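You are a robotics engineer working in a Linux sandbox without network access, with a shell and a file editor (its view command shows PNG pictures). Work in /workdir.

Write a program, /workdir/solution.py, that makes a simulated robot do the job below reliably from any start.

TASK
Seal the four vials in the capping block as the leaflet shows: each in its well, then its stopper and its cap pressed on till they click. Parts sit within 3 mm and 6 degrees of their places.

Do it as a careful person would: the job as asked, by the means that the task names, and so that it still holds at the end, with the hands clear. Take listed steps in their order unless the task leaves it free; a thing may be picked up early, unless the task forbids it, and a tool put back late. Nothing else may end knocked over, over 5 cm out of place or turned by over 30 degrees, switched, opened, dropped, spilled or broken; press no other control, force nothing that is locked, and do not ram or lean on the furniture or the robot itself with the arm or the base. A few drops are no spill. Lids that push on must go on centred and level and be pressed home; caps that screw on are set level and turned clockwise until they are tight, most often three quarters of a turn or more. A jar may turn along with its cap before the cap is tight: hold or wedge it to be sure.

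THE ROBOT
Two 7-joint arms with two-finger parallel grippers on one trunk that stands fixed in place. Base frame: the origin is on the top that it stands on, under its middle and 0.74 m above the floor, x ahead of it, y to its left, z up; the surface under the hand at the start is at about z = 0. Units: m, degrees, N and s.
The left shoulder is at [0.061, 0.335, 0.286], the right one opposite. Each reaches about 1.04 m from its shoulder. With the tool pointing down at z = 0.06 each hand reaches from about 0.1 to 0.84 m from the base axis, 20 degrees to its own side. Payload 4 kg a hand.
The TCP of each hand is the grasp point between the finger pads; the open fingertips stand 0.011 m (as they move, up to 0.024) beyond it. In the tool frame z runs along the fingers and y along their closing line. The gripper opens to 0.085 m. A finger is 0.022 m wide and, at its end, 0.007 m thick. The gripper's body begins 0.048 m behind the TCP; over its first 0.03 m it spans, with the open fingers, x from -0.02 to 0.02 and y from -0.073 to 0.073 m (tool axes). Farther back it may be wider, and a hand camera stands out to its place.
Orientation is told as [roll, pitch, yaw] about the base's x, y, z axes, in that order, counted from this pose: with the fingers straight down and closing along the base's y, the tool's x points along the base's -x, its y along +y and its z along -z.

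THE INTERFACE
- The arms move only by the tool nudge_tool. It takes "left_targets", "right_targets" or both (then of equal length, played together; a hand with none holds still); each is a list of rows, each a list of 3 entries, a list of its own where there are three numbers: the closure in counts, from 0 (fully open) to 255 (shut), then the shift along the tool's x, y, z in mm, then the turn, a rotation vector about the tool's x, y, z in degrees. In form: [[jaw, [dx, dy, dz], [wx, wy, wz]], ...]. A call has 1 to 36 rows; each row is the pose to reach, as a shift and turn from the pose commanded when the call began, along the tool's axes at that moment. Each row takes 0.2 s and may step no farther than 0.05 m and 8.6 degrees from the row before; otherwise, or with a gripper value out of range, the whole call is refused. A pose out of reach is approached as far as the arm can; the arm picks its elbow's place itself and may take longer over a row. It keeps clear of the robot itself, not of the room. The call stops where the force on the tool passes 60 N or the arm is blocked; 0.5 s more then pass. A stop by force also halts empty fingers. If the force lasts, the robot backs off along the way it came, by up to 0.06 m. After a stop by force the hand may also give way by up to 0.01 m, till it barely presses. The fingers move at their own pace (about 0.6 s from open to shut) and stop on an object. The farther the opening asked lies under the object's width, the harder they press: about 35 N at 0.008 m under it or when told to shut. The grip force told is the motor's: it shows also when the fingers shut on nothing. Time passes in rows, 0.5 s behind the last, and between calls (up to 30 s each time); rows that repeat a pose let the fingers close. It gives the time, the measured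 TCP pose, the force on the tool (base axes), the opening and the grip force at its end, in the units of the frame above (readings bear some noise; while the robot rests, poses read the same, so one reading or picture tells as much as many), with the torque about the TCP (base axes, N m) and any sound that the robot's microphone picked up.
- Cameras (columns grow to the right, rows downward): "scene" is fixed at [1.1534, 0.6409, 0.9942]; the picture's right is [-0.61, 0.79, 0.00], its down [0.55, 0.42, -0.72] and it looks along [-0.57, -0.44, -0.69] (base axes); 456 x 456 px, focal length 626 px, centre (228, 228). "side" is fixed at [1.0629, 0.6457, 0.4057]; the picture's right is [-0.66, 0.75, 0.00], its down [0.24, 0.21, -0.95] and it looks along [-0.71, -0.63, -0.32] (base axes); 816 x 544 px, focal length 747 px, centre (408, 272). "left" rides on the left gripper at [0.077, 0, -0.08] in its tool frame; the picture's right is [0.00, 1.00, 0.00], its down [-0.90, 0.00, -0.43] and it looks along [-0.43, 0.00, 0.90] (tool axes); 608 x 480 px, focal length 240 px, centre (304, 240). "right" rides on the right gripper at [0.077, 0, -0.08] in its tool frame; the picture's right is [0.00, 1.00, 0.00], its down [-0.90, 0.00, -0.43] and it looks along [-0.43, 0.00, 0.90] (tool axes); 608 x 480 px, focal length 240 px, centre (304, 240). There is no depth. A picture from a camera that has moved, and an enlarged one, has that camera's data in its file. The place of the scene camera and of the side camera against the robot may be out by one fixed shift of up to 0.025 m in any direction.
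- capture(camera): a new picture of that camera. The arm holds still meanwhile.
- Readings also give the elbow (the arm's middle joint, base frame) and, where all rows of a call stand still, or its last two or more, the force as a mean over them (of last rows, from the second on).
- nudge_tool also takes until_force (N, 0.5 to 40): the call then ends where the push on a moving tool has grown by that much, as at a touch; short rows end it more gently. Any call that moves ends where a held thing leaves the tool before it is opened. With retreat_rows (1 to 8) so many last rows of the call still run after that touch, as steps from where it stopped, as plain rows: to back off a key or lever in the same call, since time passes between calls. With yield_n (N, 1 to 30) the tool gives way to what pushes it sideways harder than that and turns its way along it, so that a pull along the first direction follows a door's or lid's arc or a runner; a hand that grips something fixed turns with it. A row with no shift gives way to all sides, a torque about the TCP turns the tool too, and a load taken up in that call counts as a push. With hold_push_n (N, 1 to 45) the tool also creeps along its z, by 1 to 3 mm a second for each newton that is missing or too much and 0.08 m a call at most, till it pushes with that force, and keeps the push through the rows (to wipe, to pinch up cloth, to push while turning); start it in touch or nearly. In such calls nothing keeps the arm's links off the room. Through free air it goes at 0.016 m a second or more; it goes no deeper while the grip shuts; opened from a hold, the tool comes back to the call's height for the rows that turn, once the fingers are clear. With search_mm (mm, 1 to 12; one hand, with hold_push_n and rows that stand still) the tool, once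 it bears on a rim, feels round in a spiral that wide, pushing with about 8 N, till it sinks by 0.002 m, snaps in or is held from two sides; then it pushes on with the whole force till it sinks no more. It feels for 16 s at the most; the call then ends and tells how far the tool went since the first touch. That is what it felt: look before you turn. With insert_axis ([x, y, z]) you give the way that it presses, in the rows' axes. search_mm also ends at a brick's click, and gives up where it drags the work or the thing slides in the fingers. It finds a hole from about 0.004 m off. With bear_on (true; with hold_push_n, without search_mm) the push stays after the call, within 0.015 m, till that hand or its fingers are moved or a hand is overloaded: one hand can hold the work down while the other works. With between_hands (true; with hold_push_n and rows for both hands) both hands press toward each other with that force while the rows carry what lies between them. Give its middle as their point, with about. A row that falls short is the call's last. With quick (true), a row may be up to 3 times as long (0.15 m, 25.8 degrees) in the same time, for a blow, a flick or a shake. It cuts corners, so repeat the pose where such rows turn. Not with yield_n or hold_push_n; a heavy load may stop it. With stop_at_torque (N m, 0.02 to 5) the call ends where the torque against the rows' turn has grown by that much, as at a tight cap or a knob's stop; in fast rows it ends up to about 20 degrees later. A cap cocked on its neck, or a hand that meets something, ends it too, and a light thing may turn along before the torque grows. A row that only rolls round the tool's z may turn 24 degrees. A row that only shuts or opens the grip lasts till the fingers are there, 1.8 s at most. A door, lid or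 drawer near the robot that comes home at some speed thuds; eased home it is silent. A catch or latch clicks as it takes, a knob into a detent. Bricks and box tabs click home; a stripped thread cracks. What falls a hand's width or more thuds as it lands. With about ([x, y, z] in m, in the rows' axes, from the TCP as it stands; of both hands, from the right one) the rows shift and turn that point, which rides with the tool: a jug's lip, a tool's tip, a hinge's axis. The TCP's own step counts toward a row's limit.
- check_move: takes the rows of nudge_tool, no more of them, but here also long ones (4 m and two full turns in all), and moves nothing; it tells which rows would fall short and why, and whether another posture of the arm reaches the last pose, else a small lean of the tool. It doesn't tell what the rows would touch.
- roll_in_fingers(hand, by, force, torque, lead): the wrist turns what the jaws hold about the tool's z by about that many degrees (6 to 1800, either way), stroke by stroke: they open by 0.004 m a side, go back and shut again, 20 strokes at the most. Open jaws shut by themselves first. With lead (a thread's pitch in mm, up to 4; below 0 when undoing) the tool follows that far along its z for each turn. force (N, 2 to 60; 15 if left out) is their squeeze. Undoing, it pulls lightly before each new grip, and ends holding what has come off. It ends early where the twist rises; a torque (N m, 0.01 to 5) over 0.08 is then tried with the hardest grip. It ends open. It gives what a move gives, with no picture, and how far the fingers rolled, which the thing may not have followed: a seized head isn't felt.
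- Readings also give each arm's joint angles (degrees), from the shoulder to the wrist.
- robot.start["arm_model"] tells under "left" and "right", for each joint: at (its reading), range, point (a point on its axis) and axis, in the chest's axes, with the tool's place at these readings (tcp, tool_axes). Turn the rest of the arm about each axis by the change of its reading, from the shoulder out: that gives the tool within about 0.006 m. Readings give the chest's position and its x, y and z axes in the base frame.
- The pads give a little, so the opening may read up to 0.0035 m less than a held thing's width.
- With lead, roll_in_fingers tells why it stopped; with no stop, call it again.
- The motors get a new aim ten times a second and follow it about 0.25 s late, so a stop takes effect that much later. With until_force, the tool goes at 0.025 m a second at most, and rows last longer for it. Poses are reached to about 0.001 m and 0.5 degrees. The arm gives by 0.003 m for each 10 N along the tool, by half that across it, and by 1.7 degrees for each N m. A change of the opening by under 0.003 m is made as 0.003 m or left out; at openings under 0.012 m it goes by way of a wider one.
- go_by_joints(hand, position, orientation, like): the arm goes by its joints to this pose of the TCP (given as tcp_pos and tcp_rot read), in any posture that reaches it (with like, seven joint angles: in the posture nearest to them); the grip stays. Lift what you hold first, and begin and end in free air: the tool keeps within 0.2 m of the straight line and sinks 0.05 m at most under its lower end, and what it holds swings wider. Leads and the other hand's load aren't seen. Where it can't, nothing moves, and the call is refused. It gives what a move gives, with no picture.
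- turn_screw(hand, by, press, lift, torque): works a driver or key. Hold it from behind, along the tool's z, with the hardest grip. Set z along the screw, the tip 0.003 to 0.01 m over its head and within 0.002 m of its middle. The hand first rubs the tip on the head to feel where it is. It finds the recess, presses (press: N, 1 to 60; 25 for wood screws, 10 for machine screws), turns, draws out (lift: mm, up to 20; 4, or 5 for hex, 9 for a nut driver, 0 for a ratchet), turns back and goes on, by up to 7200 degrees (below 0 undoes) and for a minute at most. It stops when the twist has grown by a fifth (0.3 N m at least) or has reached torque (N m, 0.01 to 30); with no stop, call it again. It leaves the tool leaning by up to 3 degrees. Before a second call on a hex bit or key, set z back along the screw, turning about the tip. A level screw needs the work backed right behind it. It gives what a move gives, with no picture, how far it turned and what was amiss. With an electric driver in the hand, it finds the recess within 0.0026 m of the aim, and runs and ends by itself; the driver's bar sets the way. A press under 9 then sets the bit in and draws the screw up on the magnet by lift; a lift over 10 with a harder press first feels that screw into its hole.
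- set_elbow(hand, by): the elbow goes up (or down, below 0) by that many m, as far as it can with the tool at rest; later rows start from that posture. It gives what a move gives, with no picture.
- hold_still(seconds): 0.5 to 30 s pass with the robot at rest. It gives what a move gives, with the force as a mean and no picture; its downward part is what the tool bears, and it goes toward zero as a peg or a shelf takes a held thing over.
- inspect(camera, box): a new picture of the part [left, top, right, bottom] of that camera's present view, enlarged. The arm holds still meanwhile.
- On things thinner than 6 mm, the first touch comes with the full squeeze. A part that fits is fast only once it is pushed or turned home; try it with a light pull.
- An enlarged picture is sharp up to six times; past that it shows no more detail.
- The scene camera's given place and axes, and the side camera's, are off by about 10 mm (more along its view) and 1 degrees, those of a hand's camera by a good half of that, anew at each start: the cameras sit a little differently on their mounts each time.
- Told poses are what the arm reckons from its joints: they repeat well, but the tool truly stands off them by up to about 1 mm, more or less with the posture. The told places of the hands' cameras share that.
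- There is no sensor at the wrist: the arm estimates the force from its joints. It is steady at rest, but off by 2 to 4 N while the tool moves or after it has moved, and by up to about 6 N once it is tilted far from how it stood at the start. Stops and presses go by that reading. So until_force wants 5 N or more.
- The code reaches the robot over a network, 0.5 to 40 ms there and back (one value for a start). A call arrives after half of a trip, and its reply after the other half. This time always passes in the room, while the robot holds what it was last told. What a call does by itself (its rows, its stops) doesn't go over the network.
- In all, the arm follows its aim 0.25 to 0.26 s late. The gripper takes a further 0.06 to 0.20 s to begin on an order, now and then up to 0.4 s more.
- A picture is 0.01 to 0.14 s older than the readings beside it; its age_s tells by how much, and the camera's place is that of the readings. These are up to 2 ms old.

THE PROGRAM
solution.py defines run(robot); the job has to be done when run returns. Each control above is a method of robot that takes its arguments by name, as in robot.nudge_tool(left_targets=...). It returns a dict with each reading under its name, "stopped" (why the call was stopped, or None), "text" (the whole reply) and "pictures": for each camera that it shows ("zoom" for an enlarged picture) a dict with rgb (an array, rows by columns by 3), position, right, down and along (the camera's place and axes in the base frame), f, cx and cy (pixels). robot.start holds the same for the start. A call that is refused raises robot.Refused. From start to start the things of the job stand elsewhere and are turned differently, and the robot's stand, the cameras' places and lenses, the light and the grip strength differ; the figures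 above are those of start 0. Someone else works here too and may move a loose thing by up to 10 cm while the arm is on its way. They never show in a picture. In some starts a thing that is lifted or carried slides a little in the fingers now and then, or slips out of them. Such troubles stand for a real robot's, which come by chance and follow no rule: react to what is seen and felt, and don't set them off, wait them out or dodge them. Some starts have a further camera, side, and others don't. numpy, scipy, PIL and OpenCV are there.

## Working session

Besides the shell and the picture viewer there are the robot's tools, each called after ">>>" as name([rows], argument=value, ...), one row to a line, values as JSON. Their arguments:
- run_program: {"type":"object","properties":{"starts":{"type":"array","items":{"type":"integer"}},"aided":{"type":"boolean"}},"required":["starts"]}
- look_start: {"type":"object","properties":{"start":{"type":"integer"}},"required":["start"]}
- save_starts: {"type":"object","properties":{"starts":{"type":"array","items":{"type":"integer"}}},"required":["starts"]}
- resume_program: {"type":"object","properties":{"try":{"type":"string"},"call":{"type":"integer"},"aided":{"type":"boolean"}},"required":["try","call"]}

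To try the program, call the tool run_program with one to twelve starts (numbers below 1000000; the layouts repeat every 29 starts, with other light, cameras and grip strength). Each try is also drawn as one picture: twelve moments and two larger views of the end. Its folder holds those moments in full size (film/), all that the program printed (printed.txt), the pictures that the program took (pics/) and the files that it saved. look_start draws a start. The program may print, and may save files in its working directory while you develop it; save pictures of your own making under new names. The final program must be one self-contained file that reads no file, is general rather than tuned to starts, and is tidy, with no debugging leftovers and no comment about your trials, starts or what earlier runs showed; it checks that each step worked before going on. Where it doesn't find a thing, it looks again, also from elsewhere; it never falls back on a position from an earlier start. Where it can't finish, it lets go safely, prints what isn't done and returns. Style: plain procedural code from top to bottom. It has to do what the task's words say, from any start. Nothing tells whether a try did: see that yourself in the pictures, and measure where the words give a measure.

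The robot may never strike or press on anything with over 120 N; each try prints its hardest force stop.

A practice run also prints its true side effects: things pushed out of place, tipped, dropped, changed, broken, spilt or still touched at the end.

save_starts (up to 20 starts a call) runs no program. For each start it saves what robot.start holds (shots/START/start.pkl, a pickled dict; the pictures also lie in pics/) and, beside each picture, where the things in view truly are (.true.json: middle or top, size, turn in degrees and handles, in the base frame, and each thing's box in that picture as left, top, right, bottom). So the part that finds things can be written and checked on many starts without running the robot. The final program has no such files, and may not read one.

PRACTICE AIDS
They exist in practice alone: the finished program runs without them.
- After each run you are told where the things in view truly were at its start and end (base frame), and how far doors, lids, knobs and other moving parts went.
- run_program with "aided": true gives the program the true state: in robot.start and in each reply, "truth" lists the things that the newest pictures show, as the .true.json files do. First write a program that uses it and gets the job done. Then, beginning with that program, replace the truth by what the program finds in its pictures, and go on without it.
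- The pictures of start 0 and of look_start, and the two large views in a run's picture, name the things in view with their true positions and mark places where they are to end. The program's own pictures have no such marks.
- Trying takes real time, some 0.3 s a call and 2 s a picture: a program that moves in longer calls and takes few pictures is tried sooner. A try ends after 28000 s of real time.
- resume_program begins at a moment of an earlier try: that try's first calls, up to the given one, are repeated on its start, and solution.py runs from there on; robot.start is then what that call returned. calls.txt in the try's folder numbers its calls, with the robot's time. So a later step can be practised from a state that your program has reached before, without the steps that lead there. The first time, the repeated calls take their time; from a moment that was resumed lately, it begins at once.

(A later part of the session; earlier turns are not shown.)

```bash
cd /workdir; cat > summ.py <<'E'
import pickle,json,glob,os
import numpy as np
for d in sorted(glob.glob('shots/*'),key=lambda x:int(x.split('/')[1])):
    if not os.path.exists(d+'/start.pkl'): continue
    s=pickle.load(open(d+'/start.pkl','rb'))
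    th={}
    for f in glob.glob(d+'/pics/*.true.json'):
        for t in json.load(open(f))['things']:
            th[(t['name'],tuple(t['centre']))]=t
    print('==',d,'L',s['left_tcp_pos'],s['left_tcp_rot'],'R',s['right_tcp_pos'],s['right_tcp_rot'],'chest',s['chest position'],{c:(p['rgb'].shape[:2],p['f']) for c,p in s['pictures'].items()}, s['pictures']['scene']['position'])
    print('   '+'; '.join('%s %s%s'%(k[0].replace('vial ','').replace(' vial',''),k[1][:2],(' %s y%d'%(t['size'],t['yaw'])) if 'block' in k[0] or 'leaf' in k[0] else '') for k,t in sorted(th.items())))
E
python3 summ.py
```

```text
== shots/0 L [0.5149, 0.4701, 0.2517] [0.0, 0.0, 0.0] R [0.3726, -0.0538, 0.2968] [0.0, 0.0, -0.1] chest [0.0002, 0.0001, 0.2856] {'scene': ((456, 456), 626.4), 'right': ((480, 608), 240.3), 'left': ((480, 608), 240.3), 'side': ((544, 816), 747.3)} [1.1534 0.6409 0.9942]
   black stopper (0.073, 0.067); black stopper (0.134, -0.035); blue cap (0.27, -0.052); blue cap (0.406, 0.195); large clear (0.501, -0.038); large clear (0.713, -0.037); orange stopper (0.012, -0.083); orange stopper (0.517, 0.18); red cap (0.184, 0.105); red cap (0.27, 0.203); small amber (0.576, 0.259); small amber (0.699, 0.227); capping block (0.375, 0.1) [0.28, 0.076, 0.026] y-180; sealing leaflet (0.39, -0.241) [0.42, 0.193, 0.265] y-174
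== shots/1 L [0.444, 0.4425, 0.3509] [0.0, 0.0, 0.0] R [0.4573, -0.0548, 0.245] [0.1, -0.2, -0.1] chest [-0.0002, 0.0001, 0.2859] {'scene': ((456, 456), 400.5), 'right': ((480, 608), 240.3), 'left': ((480, 608), 240.3), 'side': ((544, 816), 747.3)} [1.1895 0.2701 0.6292]
   black stopper (0.175, 0.126); black stopper (0.495, -0.097); blue cap (0.256, 0.203); blue cap (0.402, -0.058); cracked brown pump rotor (0.815, -0.07); large clear (0.627, 0.076); large clear (0.727, 0.021); orange stopper (0.091, 0.118); orange stopper (0.337, 0.184); red cap (0.138, -0.041); red cap (0.24, -0.042); small amber (0.422, 0.199); small amber (0.746, 0.237); capping block (0.363, 0.098) [0.28, 0.076, 0.026] y-178; sealing leaflet (0.428, -0.25) [0.42, 0.193, 0.265] y174
== shots/2 L [0.4331, 0.3286, 0.2497] [0.2, -0.1, -0.2] R [0.4513, -0.088, 0.2835] [0.0, 0.0, 0.0] chest [-0.0001, 0.0002, 0.2856] {'scene': ((456, 456), 385.1), 'right': ((480, 608), 240.3), 'left': ((480, 608), 240.3), 'side': ((544, 816), 747.3)} [ 0.7817 -0.0603  0.7247]
   black stopper (0.021, 0.14); black stopper (0.173, 0.275); blue cap (0.228, -0.271); blue cap (0.365, -0.149); cracked brown pump rotor (0.37, 0.515); large clear (0.049, 0.432); large clear (0.198, 0.351); orange stopper (0.244, 0.198); orange stopper (0.28, 0.088); red cap (0.291, -0.125); red cap (0.385, 0.135); small amber (0.247, 0.019); small amber (0.372, 0.407); capping block (0.136, 0.033) [0.28, 0.076, 0.026] y80; sealing leaflet (0.543, 0.152) [0.42, 0.193, 0.265] y-91; white pump rotor (0.37, 0.605)
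== shots/3 L [0.4982, 0.3163, 0.2594] [0.0, 0.0, -0.1] R [0.4405, -0.1309, 0.2543] [-0.1, 0.0, 0.1] chest [-0.0, -0.0, 0.2859] {'scene': ((456, 456), 468.1), 'right': ((480, 608), 240.3), 'left': ((480, 608), 240.3), 'side': ((544, 816), 747.3)} [-0.2036  0.1307  0.7819]
   black stopper (0.231, -0.081); black stopper (0.374, 0.048); blue cap (0.311, 0.015); blue cap (0.433, -0.023); cracked brown pump rotor (0.815, -0.07); large clear (0.584, 0.083); large clear (0.733, -0.041); orange stopper (0.156, 0.031); orange stopper (0.533, 0.255); red cap (0.055, 0.215); red cap (0.227, 0.262); small amber (0.537, -0.022); small amber (0.621, 0.229); capping block (0.336, 0.13) [0.28, 0.076, 0.026] y-179; sealing leaflet (0.419, -0.245) [0.42, 0.193, 0.265] y-169
== shots/4 L [0.5417, -0.0436, 0.3286] [0.0, 0.0, 0.0] R [0.2054, -0.7812, 0.2709] [0.0, 0.0, 0.0] chest [0.0003, 0.0001, 0.2858] {'scene': ((456, 456), 626.4), 'right': ((480, 608), 240.3), 'left': ((480, 608), 240.3), 'side': ((544, 816), 747.3)} [-0.3112 -1.1078  1.2071]
   black stopper (0.153, -0.26); black stopper (0.243, -0.489); blue cap (0.117, -0.64); blue cap (0.358, -0.479); cracked brown pump rotor (0.37, 0.015); large clear (-0.021, -0.229); large clear (0.277, -0.334); orange stopper (0.152, -0.516); orange stopper (0.409, -0.756); red cap (0.19, -0.726); red cap (0.237, -0.596); small amber (0.188, -0.391); small amber (0.297, -0.238); syrup pump leaflet (0.549, 0.195) [0.42, 0.193, 0.265] y-90; capping block (0.002, -0.565) [0.28, 0.076, 0.026] y85; white pump rotor (0.37, 0.105)
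== shots/5 L [0.4532, 0.078, 0.3481] [0.0, 0.0, 0.0] R [0.5503, -0.4015, 0.2588] [0.0, 0.0, -0.1] chest [-0.0, 0.0001, 0.2857] {'scene': ((456, 456), 409.7), 'right': ((480, 608), 240.3), 'left': ((480, 608), 240.3), 'side': ((544, 816), 747.3)} [0.6188 0.5677 0.7935]
   black stopper (0.278, 0.005); black stopper (0.398, 0.006); blue cap (0.17, -0.247); blue cap (0.178, -0.392); large clear (0.251, 0.254); large clear (0.416, 0.264); orange stopper (0.309, -0.067); orange stopper (0.348, 0.113); red cap (0.267, -0.159); red cap (0.326, -0.286); small amber (0.163, 0.375); small amber (0.362, 0.341); capping block (0.183, 0.025) [0.28, 0.076, 0.026] y-99; sealing leaflet (0.55, -0.058) [0.42, 0.193, 0.265] y-86
== shots/6 L [0.4706, 0.4008, 0.2906] [0.0, 0.0, 0.0] R [0.3746, -0.0323, 0.2823] [-0.1, 0.1, 0.3] chest [0.0002, 0.0, 0.2857] {'scene': ((456, 456), 455.9), 'right': ((480, 608), 240.3), 'left': ((480, 608), 240.3), 'side': ((544, 816), 747.3)} [1.0381 0.4652 0.6235]
   black stopper (0.111, 0.156); black stopper (0.644, 0.225); blue cap (0.218, 0.207); blue cap (0.273, -0.03); large clear (0.583, 0.019); large clear (0.748, 0.186); orange stopper (0.47, 0.054); orange stopper (0.628, 0.123); red cap (0.068, 0.067); red cap (0.378, 0.015); small amber (0.346, -0.095); small amber (0.661, 0.041); capping block (0.429, 0.216) [0.28, 0.076, 0.026] y144; sealing leaflet (0.424, -0.244) [0.42, 0.193, 0.265] y178
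== shots/7 L [0.3766, 0.0, 0.2688] [0.0, 0.0, 0.1] R [0.4742, -0.4819, 0.3145] [0.0, 0.0, 0.0] chest [-0.0001, 0.0001, 0.2857] {'scene': ((456, 456), 556.5), 'right': ((480, 608), 240.3), 'left': ((480, 608), 240.3), 'side': ((544, 816), 655.2)} [ 0.775  -0.5519  0.6946]
   black stopper (0.192, 0.198); black stopper (0.287, -0.075); blue cap (0.29, -0.271); blue cap (0.317, -0.334); large clear (0.274, 0.12); large clear (0.309, 0.226); orange stopper (0.195, -0.18); orange stopper (0.341, -0.124); red cap (0.07, -0.206); red cap (0.266, -0.21); small amber (0.038, 0.236); small amber (0.326, 0.033); capping block (0.169, 0.001) [0.28, 0.076, 0.026] y-94; sealing leaflet (0.557, 0.034) [0.42, 0.193, 0.265] y-87
== shots/8 L [0.5385, -0.0733, 0.331] [0.0, 0.0, -0.1] R [0.4394, -0.5725, 0.2492] [0.0, 0.0, 0.0] chest [-0.0, -0.0001, 0.2859] {'scene': ((456, 456), 584.0), 'right': ((480, 608), 240.3), 'left': ((480, 608), 240.3), 'side': ((544, 816), 747.3)} [ 0.6472 -0.5273  0.8685]
   black stopper (0.088, -0.145); black stopper (0.421, -0.033); blue cap (0.045, -0.209); blue cap (0.247, -0.481); large clear (0.119, 0.245); large clear (0.28, 0.076); orange stopper (0.192, 0.112); orange stopper (0.281, -0.097); red cap (0.209, 0.055); red cap (0.29, -0.275); small amber (0.351, -0.173); small amber (0.409, 0.082); capping block (0.2, -0.125) [0.28, 0.076, 0.026] y-90; sealing leaflet (0.56, -0.179) [0.42, 0.193, 0.265] y-90
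== shots/9 L [0.4178, 0.1913, 0.2665] [0.0, 0.0, 0.0] R [0.4326, -0.1561, 0.3091] [0.0, -0.1, 0.0] chest [-0.0, 0.0001, 0.286] {'scene': ((456, 456), 395.9), 'right': ((480, 608), 240.3), 'left': ((480, 608), 240.3), 'side': ((544, 816), 520.2)} [0.8867 0.0973 0.6109]
   black stopper (0.128, -0.128); black stopper (0.358, 0.187); blue cap (0.154, -0.247); blue cap (0.336, -0.104); cracked brown pump rotor (0.37, 0.515); large clear (0.161, 0.286); large clear (0.304, 0.274); orange stopper (0.243, -0.105); orange stopper (0.288, 0.191); red cap (0.071, 0.054); red cap (0.356, 0.059); small amber (0.15, 0.432); small amber (0.346, 0.419); capping block (0.189, 0.075) [0.28, 0.076, 0.026] y-98; sealing leaflet (0.543, 0.084) [0.42, 0.193, 0.265] y-97
== shots/10 L [0.5402, 0.0586, 0.2852] [0.0, 0.0, 0.0] R [0.4143, -0.4259, 0.2619] [0.0, 0.0, 0.0] chest [-0.0, -0.0001, 0.286] {'scene': ((456, 456), 419.9), 'right': ((480, 608), 240.3), 'left': ((480, 608), 240.3), 'side': ((544, 816), 706.6)} [-0.0546  0.3773  0.8697]
   black stopper (0.086, -0.063); black stopper (0.27, -0.402); blue cap (0.106, -0.237); blue cap (0.286, -0.052); large clear (0.234, 0.231); large clear (0.395, 0.071); orange stopper (0.294, 0.153); orange stopper (0.325, -0.257); red cap (0.176, -0.287); red cap (0.339, -0.12); small amber (0.143, 0.222); small amber (0.343, 0.256); capping block (0.197, -0.004) [0.28, 0.076, 0.026] y-89; sealing leaflet (0.561, -0.016) [0.42, 0.193, 0.265] y-93
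== shots/11 L [0.373, -0.047, 0.2484] [-0.1, 0.0, 0.0] R [0.4258, -0.6204, 0.3002] [0.0, 0.0, 0.0] chest [-0.0001, 0.0001, 0.2858] {'scene': ((456, 456), 362.3), 'right': ((480, 608), 240.3), 'left': ((480, 608), 240.3), 'side': ((544, 816), 725.3)} [0.6941 0.3343 0.7653]
   black stopper (0.121, 0.064); black stopper (0.236, -0.393); blue cap (0.343, -0.118); blue cap (0.39, -0.323); cracked brown pump rotor (0.37, 0.315); large clear (0.303, -0.221); large clear (0.328, 0.038); orange stopper (0.181, -0.413); orange stopper (0.344, -0.056); red cap (0.267, -0.049); red cap (0.308, -0.283); small amber (0.203, 0.234); small amber (0.296, 0.214); capping block (0.19, -0.128) [0.28, 0.076, 0.026] y-89; sealing leaflet (0.537, -0.06) [0.42, 0.193, 0.265] y-94
== shots/12 L [0.3669, 0.4617, 0.333] [0.0, 0.0, 0.0] R [0.3757, 0.0168, 0.2931] [0.0, 0.0, 0.0] chest [0.0002, -0.0, 0.2858] {'scene': ((456, 456), 610.5), 'right': ((480, 608), 240.3), 'left': ((480, 608), 240.3), 'side': ((544, 816), 747.3)} [-0.4729 -0.1737  1.0716]
   black stopper (0.061, 0.173); black stopper (0.514, 0.307); blue cap (0.083, -0.125); blue cap (0.155, 0.248); cracked brown pump rotor (0.626, 0.315); large clear (0.193, 0.387); large clear (0.214, -0.024); orange stopper (0.28, 0.083); orange stopper (0.358, 0.047); red cap (-0.096, 0.107); red cap (0.131, -0.054); small amber (0.345, 0.371); small amber (0.448, 0.186); capping block (0.184, 0.11) [0.28, 0.076, 0.026] y-138; sealing leaflet (0.441, -0.133) [0.42, 0.193, 0.265] y-132; white pump rotor (0.516, 0.445)
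== shots/13 L [0.3752, 0.0267, 0.259] [0.2, 0.1, -0.4] R [0.4403, -0.3187, 0.279] [0.0, 0.0, -0.1] chest [0.0001, -0.0, 0.2857] {'scene': ((456, 456), 626.4), 'right': ((480, 608), 240.3), 'left': ((480, 608), 240.3), 'side': ((544, 816), 747.3)} [0.783  0.8628 1.3255]
   black stopper (0.203, 0.201); black stopper (0.39, -0.189); blue cap (0.128, 0.021); blue cap (0.242, -0.37); large clear (0.066, 0.14); large clear (0.301, 0.309); orange stopper (0.291, -0.054); orange stopper (0.342, -0.296); red cap (0.256, 0.14); red cap (0.376, -0.063); small amber (0.217, 0.294); small amber (0.346, 0.226); capping block (0.211, -0.048) [0.28, 0.076, 0.026] y-90; sealing leaflet (0.548, -0.042) [0.42, 0.193, 0.265] y-95
== shots/15 L [0.5362, -0.0875, 0.2653] [0.1, 0.0, 0.0] R [0.489, -0.6102, 0.2433] [0.0, 0.0, 0.0] chest [0.0001, -0.0001, 0.2858] {'scene': ((456, 456), 470.5), 'right': ((480, 608), 240.3), 'left': ((480, 608), 240.3), 'side': ((544, 816), 747.3)} [ 0.0359 -1.0943  0.809 ]
   black stopper (0.131, -0.802); blue cap (0.304, -0.775); blue cap (0.327, -0.617); cracked brown pump rotor (0.37, 0.015); large clear (0.336, -0.248); large clear (0.382, -0.362); orange stopper (0.23, -0.651); orange stopper (0.374, -0.508); red cap (0.149, -0.702); red cap (0.36, -0.455); small amber (0.142, -0.096); small amber (0.248, -0.093); syrup pump leaflet (0.549, 0.195) [0.42, 0.193, 0.265] y-90; capping block (0.225, -0.405) [0.28, 0.076, 0.026] y-83; sealing leaflet (0.556, -0.497) [0.42, 0.193, 0.265] y-84; white pump rotor (0.37, 0.105)
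== shots/16 L [0.4704, 0.4655, 0.2514] [0.0, -0.1, 0.0] R [0.4527, -0.0794, 0.3137] [0.1, -0.1, 0.0] chest [0.0001, 0.0001, 0.2858] {'scene': ((456, 456), 467.2), 'right': ((480, 608), 240.3), 'left': ((480, 608), 240.3), 'side': ((544, 816), 747.3)} [-0.3329  0.3276  0.6094]
   black stopper (0.391, 0.023); black stopper (0.45, -0.028); blue cap (0.067, 0.155); blue cap (0.197, -0.07); large clear (0.567, 0.065); large clear (0.663, 0.023); orange stopper (0.228, 0.036); orange stopper (0.298, 0.018); red cap (0.084, 0.083); red cap (0.12, 0.006); small amber (0.578, 0.187); small amber (0.598, -0.054); capping block (0.363, 0.174) [0.28, 0.076, 0.026] y-152; sealing leaflet (0.431, -0.239) [0.42, 0.193, 0.265] y-171
== shots/17 L [0.4598, 0.4628, 0.3445] [-0.1, 0.1, 0.2] R [0.3731, -0.0465, 0.2882] [0.1, -0.1, 0.1] chest [0.0, -0.0001, 0.2859] {'scene': ((456, 456), 450.1), 'right': ((480, 608), 240.3), 'left': ((480, 608), 240.3), 'side': ((544, 816), 747.3)} [0.8677 0.4735 0.8189]
   black stopper (0.155, 0.15); black stopper (0.648, 0.099); blue cap (0.095, 0.023); blue cap (0.434, 0.183); large clear (0.438, 0.254); large clear (0.773, 0.018); orange stopper (0.379, -0.047); orange stopper (0.453, -0.089); red cap (0.25, -0.018); red cap (0.322, 0.303); small amber (0.571, -0.014); small amber (0.604, 0.172); capping block (0.397, 0.083) [0.28, 0.076, 0.026] y-175; sealing leaflet (0.478, -0.24) [0.42, 0.193, 0.265] y-179
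== shots/18 L [0.4659, 0.3853, 0.3102] [0.1, 0.0, -0.1] R [0.3743, -0.0372, 0.3462] [0.0, 0.0, 0.0] chest [0.0001, 0.0001, 0.2859] {'scene': ((456, 456), 420.9), 'right': ((480, 608), 240.3), 'left': ((480, 608), 240.3), 'side': ((544, 816), 747.3)} [-0.0664 -0.293   0.8415]
   black stopper (0.308, -0.034); black stopper (0.339, 0.352); blue cap (0.015, -0.138); blue cap (0.309, -0.18); cracked brown pump rotor (0.37, 0.515); large clear (0.226, 0.285); large clear (0.321, 0.132); orange stopper (0.287, 0.035); orange stopper (0.355, 0.061); red cap (0.069, 0.06); red cap (0.097, 0.125); small amber (0.028, 0.166); small amber (0.264, 0.364); capping block (0.209, 0.03) [0.28, 0.076, 0.026] y-90; sealing leaflet (0.558, 0.113) [0.42, 0.193, 0.265] y-84; white pump rotor (0.37, 0.605)
== shots/19 L [0.4806, 0.4692, 0.2754] [0.0, 0.0, -0.1] R [0.3761, 0.0263, 0.249] [0.0, 0.0, -0.1] chest [-0.0001, 0.0002, 0.2858] {'scene': ((456, 456), 601.5), 'right': ((480, 608), 240.3), 'left': ((480, 608), 240.3), 'side': ((544, 816), 747.3)} [0.5946 0.4462 0.8858]
   black stopper (0.199, 0.237); black stopper (0.35, -0.082); blue cap (0.108, -0.164); blue cap (0.336, 0.081); cracked brown pump rotor (0.37, 0.515); large clear (0.194, 0.421); large clear (0.32, 0.333); orange stopper (0.065, 0.171); orange stopper (0.078, 0.018); red cap (0.047, -0.228); red cap (0.32, -0.154); small amber (0.231, 0.327); small amber (0.342, 0.173); syrup pump leaflet (0.549, 0.695) [0.42, 0.193, 0.265] y-90; capping block (0.206, 0.043) [0.28, 0.076, 0.026] y-92; sealing leaflet (0.529, 0.054) [0.42, 0.193, 0.265] y-91
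== shots/20 L [0.376, -0.0033, 0.2731] [0.0, 0.0, 0.0] R [0.4503, -0.5672, 0.3498] [0.0, 0.0, 0.0] chest [0.0001, 0.0, 0.2859] {'scene': ((456, 456), 405.3), 'right': ((480, 608), 240.3), 'left': ((480, 608), 240.3), 'side': ((544, 816), 747.3)} [ 0.1387 -1.1119  0.675 ]
   black stopper (0.122, -0.637); black stopper (0.21, -0.126); blue cap (0.072, -0.766); blue cap (0.361, -0.446); cracked brown pump rotor (0.37, 0.015); large clear (0.168, -0.044); large clear (0.307, -0.185); orange stopper (0.158, -0.337); orange stopper (0.219, -0.607); red cap (0.141, -0.425); red cap (0.167, -0.772); small amber (0.094, -0.238); small amber (0.341, -0.343); capping block (0.237, -0.432) [0.28, 0.076, 0.026] y-90; sealing leaflet (0.554, -0.506) [0.42, 0.193, 0.265] y-83; white pump rotor (0.37, 0.105)
== shots/21 L [0.5416, 0.0427, 0.3384] [-0.1, 0.0, 0.0] R [0.5143, -0.4738, 0.3054] [-0.1, -0.1, 0.0] chest [0.0, 0.0, 0.2858] {'scene': ((456, 456), 567.4), 'right': ((480, 608), 240.3), 'left': ((480, 608), 240.3), 'side': ((544, 816), 747.3)} [0.56   0.486  0.8529]
   black stopper (0.326, -0.043); black stopper (0.336, -0.091); blue cap (0.173, -0.285); blue cap (0.318, -0.324); large clear (0.158, 0.204); large clear (0.393, 0.31); orange stopper (0.199, -0.222); orange stopper (0.412, 0.034); red cap (-0.017, -0.154); red cap (0.34, -0.199); small amber (0.229, 0.326); small amber (0.323, 0.022); capping block (0.221, -0.033) [0.28, 0.076, 0.026] y-86; sealing leaflet (0.554, 0.008) [0.42, 0.193, 0.265] y-87
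== shots/22 L [0.4587, 0.0333, 0.2432] [0.0, 0.0, 0.0] R [0.41, -0.4362, 0.2744] [0.1, 0.0, 0.0] chest [-0.0, 0.0, 0.286] {'scene': ((456, 456), 556.5), 'right': ((480, 608), 240.3), 'left': ((480, 608), 240.3), 'side': ((544, 816), 747.3)} [0.4776 0.5673 0.5846]
   black stopper (0.12, -0.008); black stopper (0.273, -0.13); blue cap (0.194, -0.373); blue cap (0.363, -0.224); large clear (0.067, 0.216); large clear (0.348, 0.201); orange stopper (0.086, 0.112); orange stopper (0.258, -0.258); red cap (0.005, -0.1); red cap (0.318, -0.056); small amber (0.246, 0.22); small amber (0.289, 0.12); capping block (0.2, -0.025) [0.28, 0.076, 0.026] y-90; sealing leaflet (0.545, -0.074) [0.42, 0.193, 0.265] y-98
== shots/23 L [0.5403, -0.0561, 0.3276] [0.0, 0.0, 0.0] R [0.3904, -0.5486, 0.3477] [0.0, -0.1, -0.1] chest [0.0001, -0.0001, 0.2857] {'scene': ((456, 456), 405.2), 'right': ((480, 608), 240.3), 'left': ((480, 608), 240.3), 'side': ((544, 816), 747.3)} [-0.1648  0.1509  0.8873]
   black stopper (0.304, -0.187); black stopper (0.332, -0.239); blue cap (0.121, -0.235); blue cap (0.286, -0.409); large clear (0.087, 0.096); large clear (0.295, 0.198); orange stopper (0.083, -0.112); orange stopper (0.322, -0.12); red cap (0.097, -0.031); red cap (0.385, -0.045); small amber (0.072, 0.23); small amber (0.344, 0.03); capping block (0.205, -0.006) [0.28, 0.076, 0.026] y-97; sealing leaflet (0.554, 0.006) [0.42, 0.193, 0.265] y-82
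== shots/24 L [0.3976, 0.2315, 0.3116] [0.0, -0.1, 0.0] R [0.452, -0.0839, 0.3366] [0.0, 0.0, 0.0] chest [0.0, -0.0001, 0.2859] {'scene': ((456, 456), 419.1), 'right': ((480, 608), 240.3), 'left': ((480, 608), 240.3), 'side': ((544, 816), 747.3)} [1.0018 0.5501 0.6137]
   black stopper (0.319, 0.202); black stopper (0.508, 0.033); blue cap (0.087, 0.09); blue cap (0.434, 0.025); large clear (0.475, -0.061); large clear (0.607, 0.238); orange stopper (0.399, -0.038); orange stopper (0.558, 0.158); red cap (0.181, 0.205); red cap (0.231, -0.068); small amber (0.298, -0.03); small amber (0.702, -0.058); capping block (0.38, 0.108) [0.28, 0.076, 0.026] y-178; sealing leaflet (0.41, -0.226) [0.42, 0.193, 0.265] y175
== shots/25 L [0.5426, -0.0175, 0.3332] [0.0, 0.1, 0.0] R [0.064, -0.8021, 0.2906] [0.0, 0.0, -0.1] chest [-0.0, 0.0001, 0.286] {'scene': ((456, 456), 457.7), 'right': ((480, 608), 240.3), 'left': ((480, 608), 240.3), 'side': ((544, 816), 747.3)} [-0.3611 -0.9505  0.738 ]
   black stopper (-0.033, -0.323); black stopper (0.171, -0.721); blue cap (0.109, -0.694); blue cap (0.23, -0.765); cracked brown pump rotor (0.37, 0.015); large clear (0.213, -0.175); large clear (0.353, -0.253); orange stopper (0.084, -0.422); orange stopper (0.203, -0.628); red cap (0.287, -0.651); red cap (0.361, -0.667); small amber (0.099, -0.103); small amber (0.363, -0.326); syrup pump leaflet (0.549, 0.195) [0.42, 0.193, 0.265] y-90; capping block (0.214, -0.416) [0.28, 0.076, 0.026] y-87; white pump rotor (0.37, 0.105)
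== shots/26 L [0.4428, 0.1245, 0.2475] [-0.1, -0.1, 0.1] R [0.4713, -0.2705, 0.2792] [0.0, -0.1, 0.0] chest [0.0, -0.0, 0.2858] {'scene': ((456, 456), 384.5), 'right': ((480, 608), 240.3), 'left': ((480, 608), 240.3), 'side': ((544, 816), 747.3)} [-0.0908 -0.4461  0.8283]
   black stopper (0.126, -0.18); black stopper (0.273, 0.311); blue cap (0.288, 0.035); blue cap (0.336, -0.131); cracked brown pump rotor (0.37, 0.415); large clear (0.32, 0.163); large clear (0.347, 0.283); orange stopper (0.105, 0.076); orange stopper (0.31, -0.039); red cap (0.054, -0.091); red cap (0.384, 0.012); small amber (0.14, 0.17); small amber (0.198, 0.243); capping block (0.2, -0.025) [0.28, 0.076, 0.026] y-90; sealing leaflet (0.536, -0.052) [0.42, 0.193, 0.265] y-92
== shots/27 L [0.5126, 0.3812, 0.2498] [0.0, -0.1, 0.0] R [0.5354, -0.0932, 0.2546] [0.0, 0.0, 0.0] chest [-0.0, 0.0001, 0.2859] {'scene': ((456, 456), 426.8), 'right': ((480, 608), 240.3), 'left': ((480, 608), 240.3), 'side': ((544, 816), 747.3)} [0.9485 0.4347 0.7558]
   black stopper (0.306, 0.024); black stopper (0.461, 0.244); blue cap (0.422, 0.173); blue cap (0.45, -0.048); cracked brown pump rotor (0.815, -0.07); large clear (0.575, 0.077); large clear (0.739, 0.054); orange stopper (0.041, 0.098); orange stopper (0.192, 0.048); red cap (0.176, -0.046); red cap (0.322, 0.185); small amber (0.599, 0.293); small amber (0.611, -0.056); capping block (0.375, 0.1) [0.28, 0.076, 0.026] y-180; sealing leaflet (0.443, -0.251) [0.42, 0.193, 0.265] y-172; white pump rotor (0.83, 0.1)
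== shots/28 L [0.3958, 0.2332, 0.2895] [0.0, 0.0, -0.1] R [0.4377, -0.1407, 0.3317] [0.0, 0.0, 0.0] chest [-0.0001, -0.0001, 0.2859] {'scene': ((456, 456), 626.4), 'right': ((480, 608), 240.3), 'left': ((480, 608), 240.3), 'side': ((544, 816), 747.3)} [ 0.9205 -0.3576  1.0001]
   black stopper (0.133, -0.162); black stopper (0.302, -0.062); blue cap (0.298, 0.028); blue cap (0.32, -0.287); cracked brown pump rotor (0.37, 0.515); large clear (0.103, 0.425); large clear (0.34, 0.136); orange stopper (0.262, 0.344); orange stopper (0.373, 0.029); red cap (0.182, -0.313); red cap (0.247, -0.096); small amber (0.248, 0.208); small amber (0.264, 0.419); capping block (0.127, 0.112) [0.28, 0.076, 0.026] y100; sealing leaflet (0.524, 0.136) [0.42, 0.193, 0.265] y-85
== shots/29 L [0.4155, 0.3507, 0.3274] [0.0, -0.1, 0.0] R [0.3756, -0.0216, 0.3364] [0.0, 0.0, 0.0] chest [-0.0001, 0.0, 0.2856] {'scene': ((456, 456), 513.0), 'right': ((480, 608), 240.3), 'left': ((480, 608), 240.3), 'side': ((544, 816), 705.3)} [1.0015 0.5602 0.6391]
   black stopper (0.073, 0.067); black stopper (0.134, -0.035); blue cap (0.27, -0.052); blue cap (0.406, 0.195); large clear (0.501, -0.038); large clear (0.713, -0.037); orange stopper (0.012, -0.083); orange stopper (0.517, 0.18); red cap (0.184, 0.105); red cap (0.27, 0.203); small amber (0.576, 0.259); small amber (0.699, 0.227); capping block (0.375, 0.1) [0.28, 0.076, 0.026] y-180; sealing leaflet (0.39, -0.241) [0.42, 0.193, 0.265] y-174
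== shots/30 L [0.5217, 0.361, 0.2996] [0.2, 0.2, -0.1] R [0.3689, -0.0738, 0.3199] [0.0, 0.1, 0.0] chest [0.0001, -0.0001, 0.2859] {'scene': ((456, 456), 510.3), 'right': ((480, 608), 240.3), 'left': ((480, 608), 240.3), 'side': ((544, 816), 747.3)} [1.0562 0.3916 0.7704]
   black stopper (0.175, 0.126); black stopper (0.495, -0.097); blue cap (0.256, 0.203); blue cap (0.402, -0.058); large clear (0.627, 0.076); large clear (0.727, 0.021); orange stopper (0.091, 0.118); orange stopper (0.337, 0.183); red cap (0.138, -0.041); red cap (0.24, -0.042); small amber (0.422, 0.199); small amber (0.746, 0.237); capping block (0.363, 0.098) [0.28, 0.076, 0.026] y-178; sealing leaflet (0.427, -0.25) [0.42, 0.193, 0.265] y174
== shots/31 L [0.4692, 0.2742, 0.2541] [0.0, 0.0, 0.0] R [0.5208, -0.1543, 0.2429] [0.0, 0.1, -0.1] chest [-0.0, -0.0, 0.2858] {'scene': ((456, 456), 626.4), 'right': ((480, 608), 240.3), 'left': ((480, 608), 240.3), 'side': ((544, 816), 660.4)} [-0.4882  1.1787  1.1784]
   black stopper (0.021, 0.14); black stopper (0.173, 0.275); blue cap (0.228, -0.271); blue cap (0.365, -0.149); cracked brown pump rotor (0.37, 0.515); large clear (0.049, 0.432); large clear (0.198, 0.35); orange stopper (0.244, 0.198); orange stopper (0.28, 0.088); red cap (0.291, -0.125); red cap (0.385, 0.135); small amber (0.247, 0.019); small amber (0.372, 0.407); capping block (0.136, 0.033) [0.28, 0.076, 0.026] y80; sealing leaflet (0.543, 0.152) [0.42, 0.193, 0.265] y-91; white pump rotor (0.37, 0.605)
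== shots/43 L [0.4984, 0.313, 0.2491] [0.0, 0.0, 0.0] R [0.4487, -0.1005, 0.3095] [0.0, 0.0, 0.0] chest [-0.0, -0.0001, 0.2858] {'scene': ((456, 456), 619.6), 'right': ((480, 608), 240.3), 'left': ((480, 608), 240.3), 'side': ((544, 816), 703.4)} [-0.1916 -0.5479  1.0356]
   black stopper (-0.053, 0.407); black stopper (0.229, -0.179); blue cap (0.122, -0.162); blue cap (0.252, -0.079); cracked brown pump rotor (0.32, 0.565); large clear (0.227, 0.389); large clear (0.388, 0.394); orange stopper (0.069, 0.101); orange stopper (0.322, 0.192); red cap (-0.05, 0.165); red cap (0.307, 0.038); small amber (0.257, 0.123); small amber (0.349, 0.484); capping block (0.15, 0.125) [0.28, 0.076, 0.026] y-90; sealing leaflet (0.495, 0.058) [0.42, 0.193, 0.265] y-91
```

```bash
cd /workdir; mkdir -p v; cat > mont.py <<'E'
import sys,cv2,numpy as np
def montage(ims,cols,size=None,labels=None):
    if size: ims=[cv2.resize(i,size,interpolation=cv2.INTER_AREA if size[0]<i.shape[1] else cv2.INTER_CUBIC) for i in ims]
    h=max(i.shape[0] for i in ims); w=max(i.shape[1] for i in ims)
    rows=(len(ims)+cols-1)//cols
    M=np.zeros((rows*h,cols*w,3),np.uint8)
    for k,i in enumerate(ims):
        r,c=divmod(k,cols); M[r*h:r*h+i.shape[0],c*w:c*w+i.shape[1]]=i
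        if labels: cv2.putText(M,str(labels[k]),(c*w+4,r*h+16),0,0.55,(0,255,255),2)
    return M
E
python3 -c "
import cv2
from mont import *
i=cv2.imread('shots/0/pics/000_side.png')
cv2.imwrite('v/a.png',cv2.resize(i[110:380,100:420],None,fx=4,fy=4,interpolation=cv2.INTER_CUBIC))
S=[1,2,3,4,5,6,7,8,9,10,11,12]
cv2.imwrite('v/b.png',montage([cv2.imread('shots/%d/pics/000_scene.png'%s) for s in S],4,labels=S))
"
```

```text
(no output)
```

View /workdir/v/a.png

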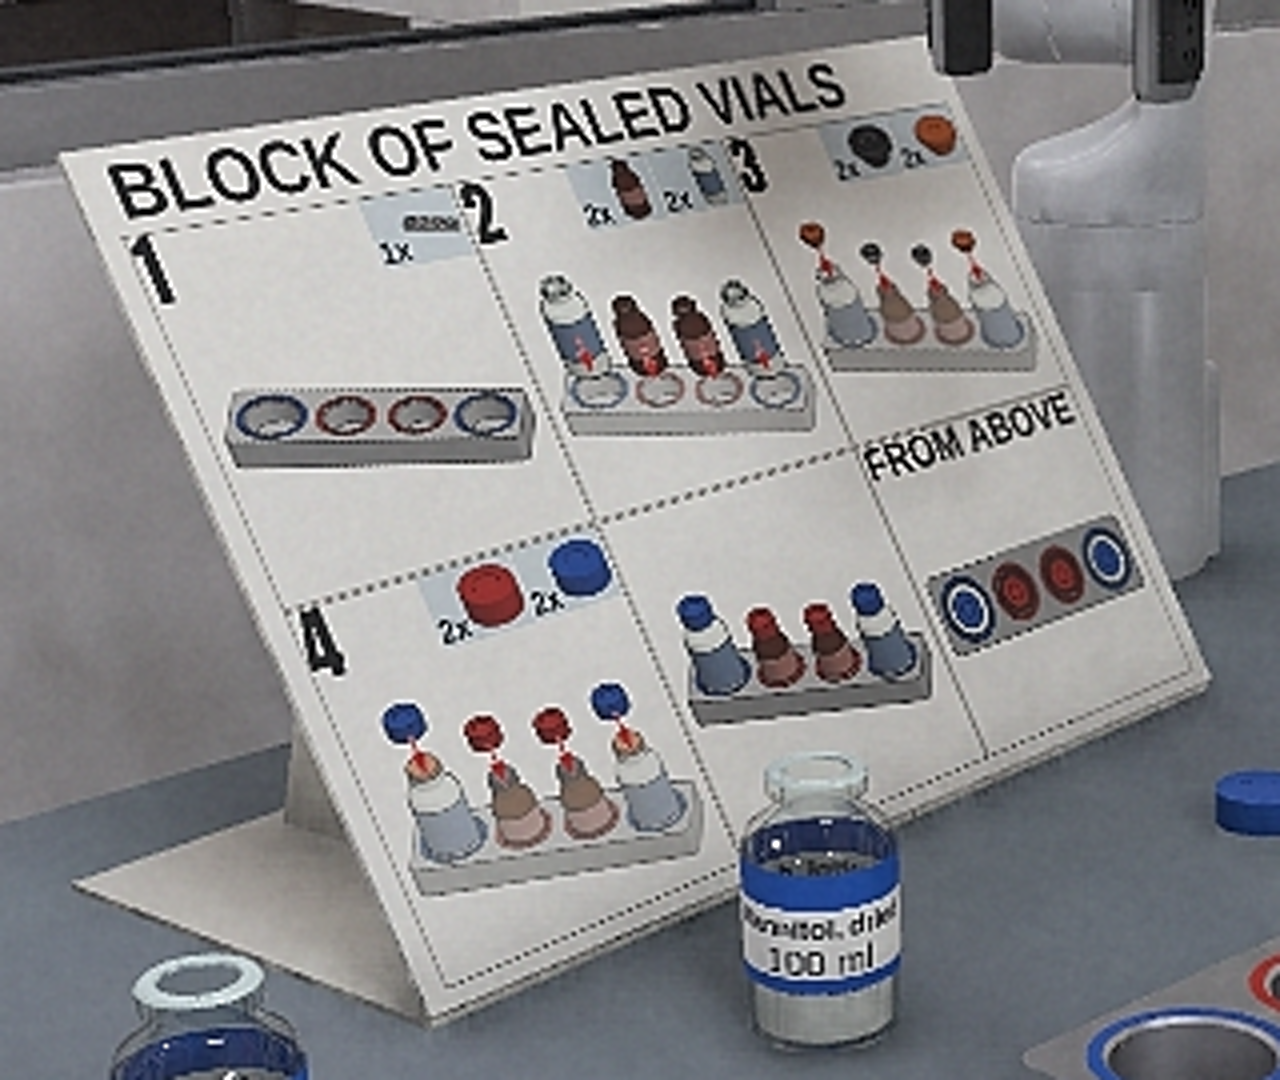

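View /workdir/v/b.png

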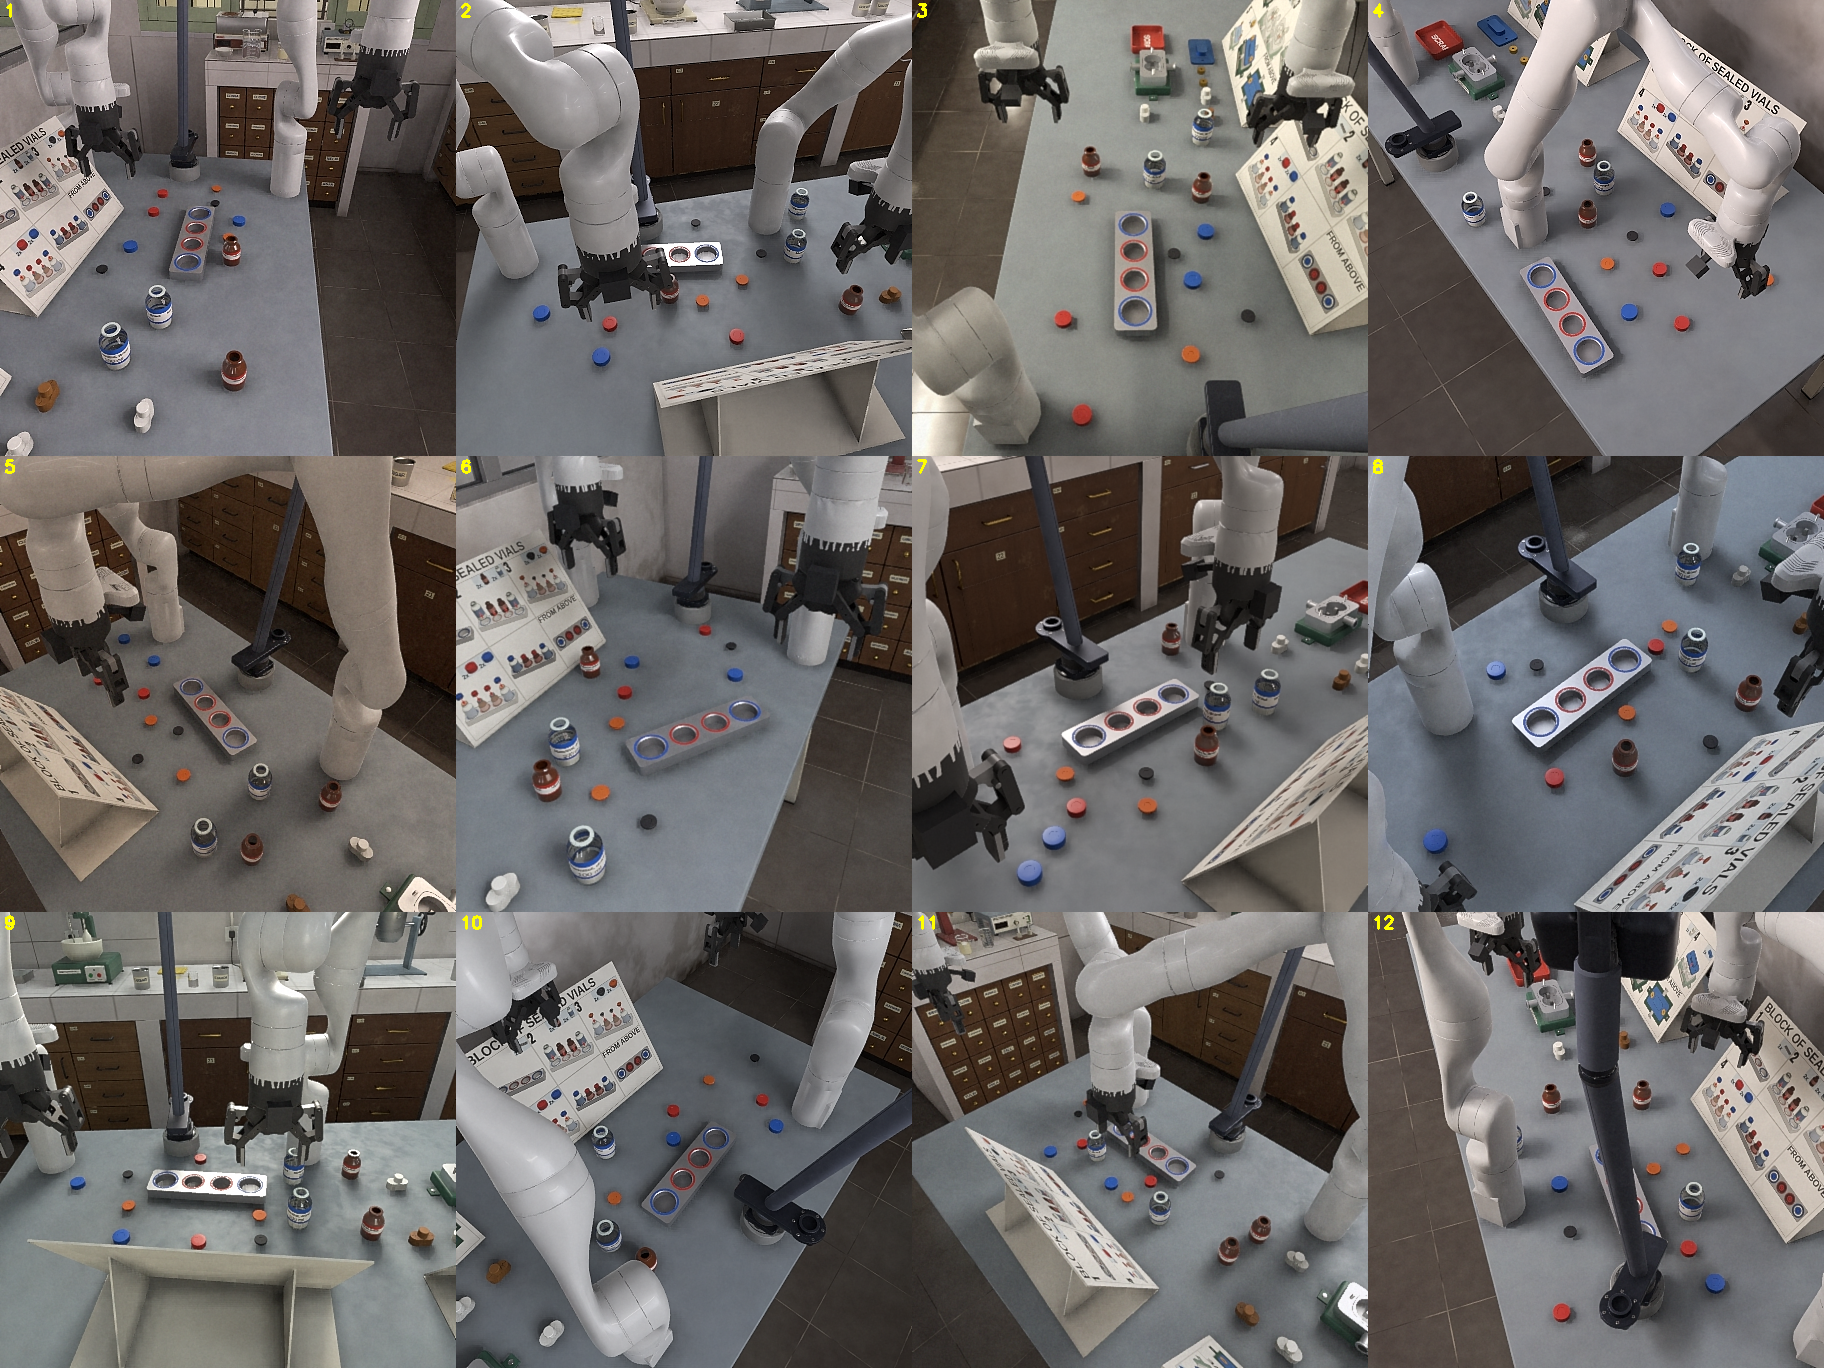

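```bash
cd /workdir; python3 -c "
import cv2
from mont import *
S=[13,15,16,17,18,19,20,21,22,23,24,25,26,27,28,43]
cv2.imwrite('v/b.png',montage([cv2.imread('shots/%d/pics/000_scene.png'%s) for s in S],4,labels=S))
S=[2,5,9,12,16,19]
cv2.imwrite('v/c.png',montage([cv2.imread('shots/%d/pics/000_%s.png'%(s,h)) for h in ['right','left'] for s in S[:3]]+[cv2.imread('shots/%d/pics/000_%s.png'%(s,h)) for h in ['right'] for s in S[3:]],3))
"
```

```text
(no output)
```

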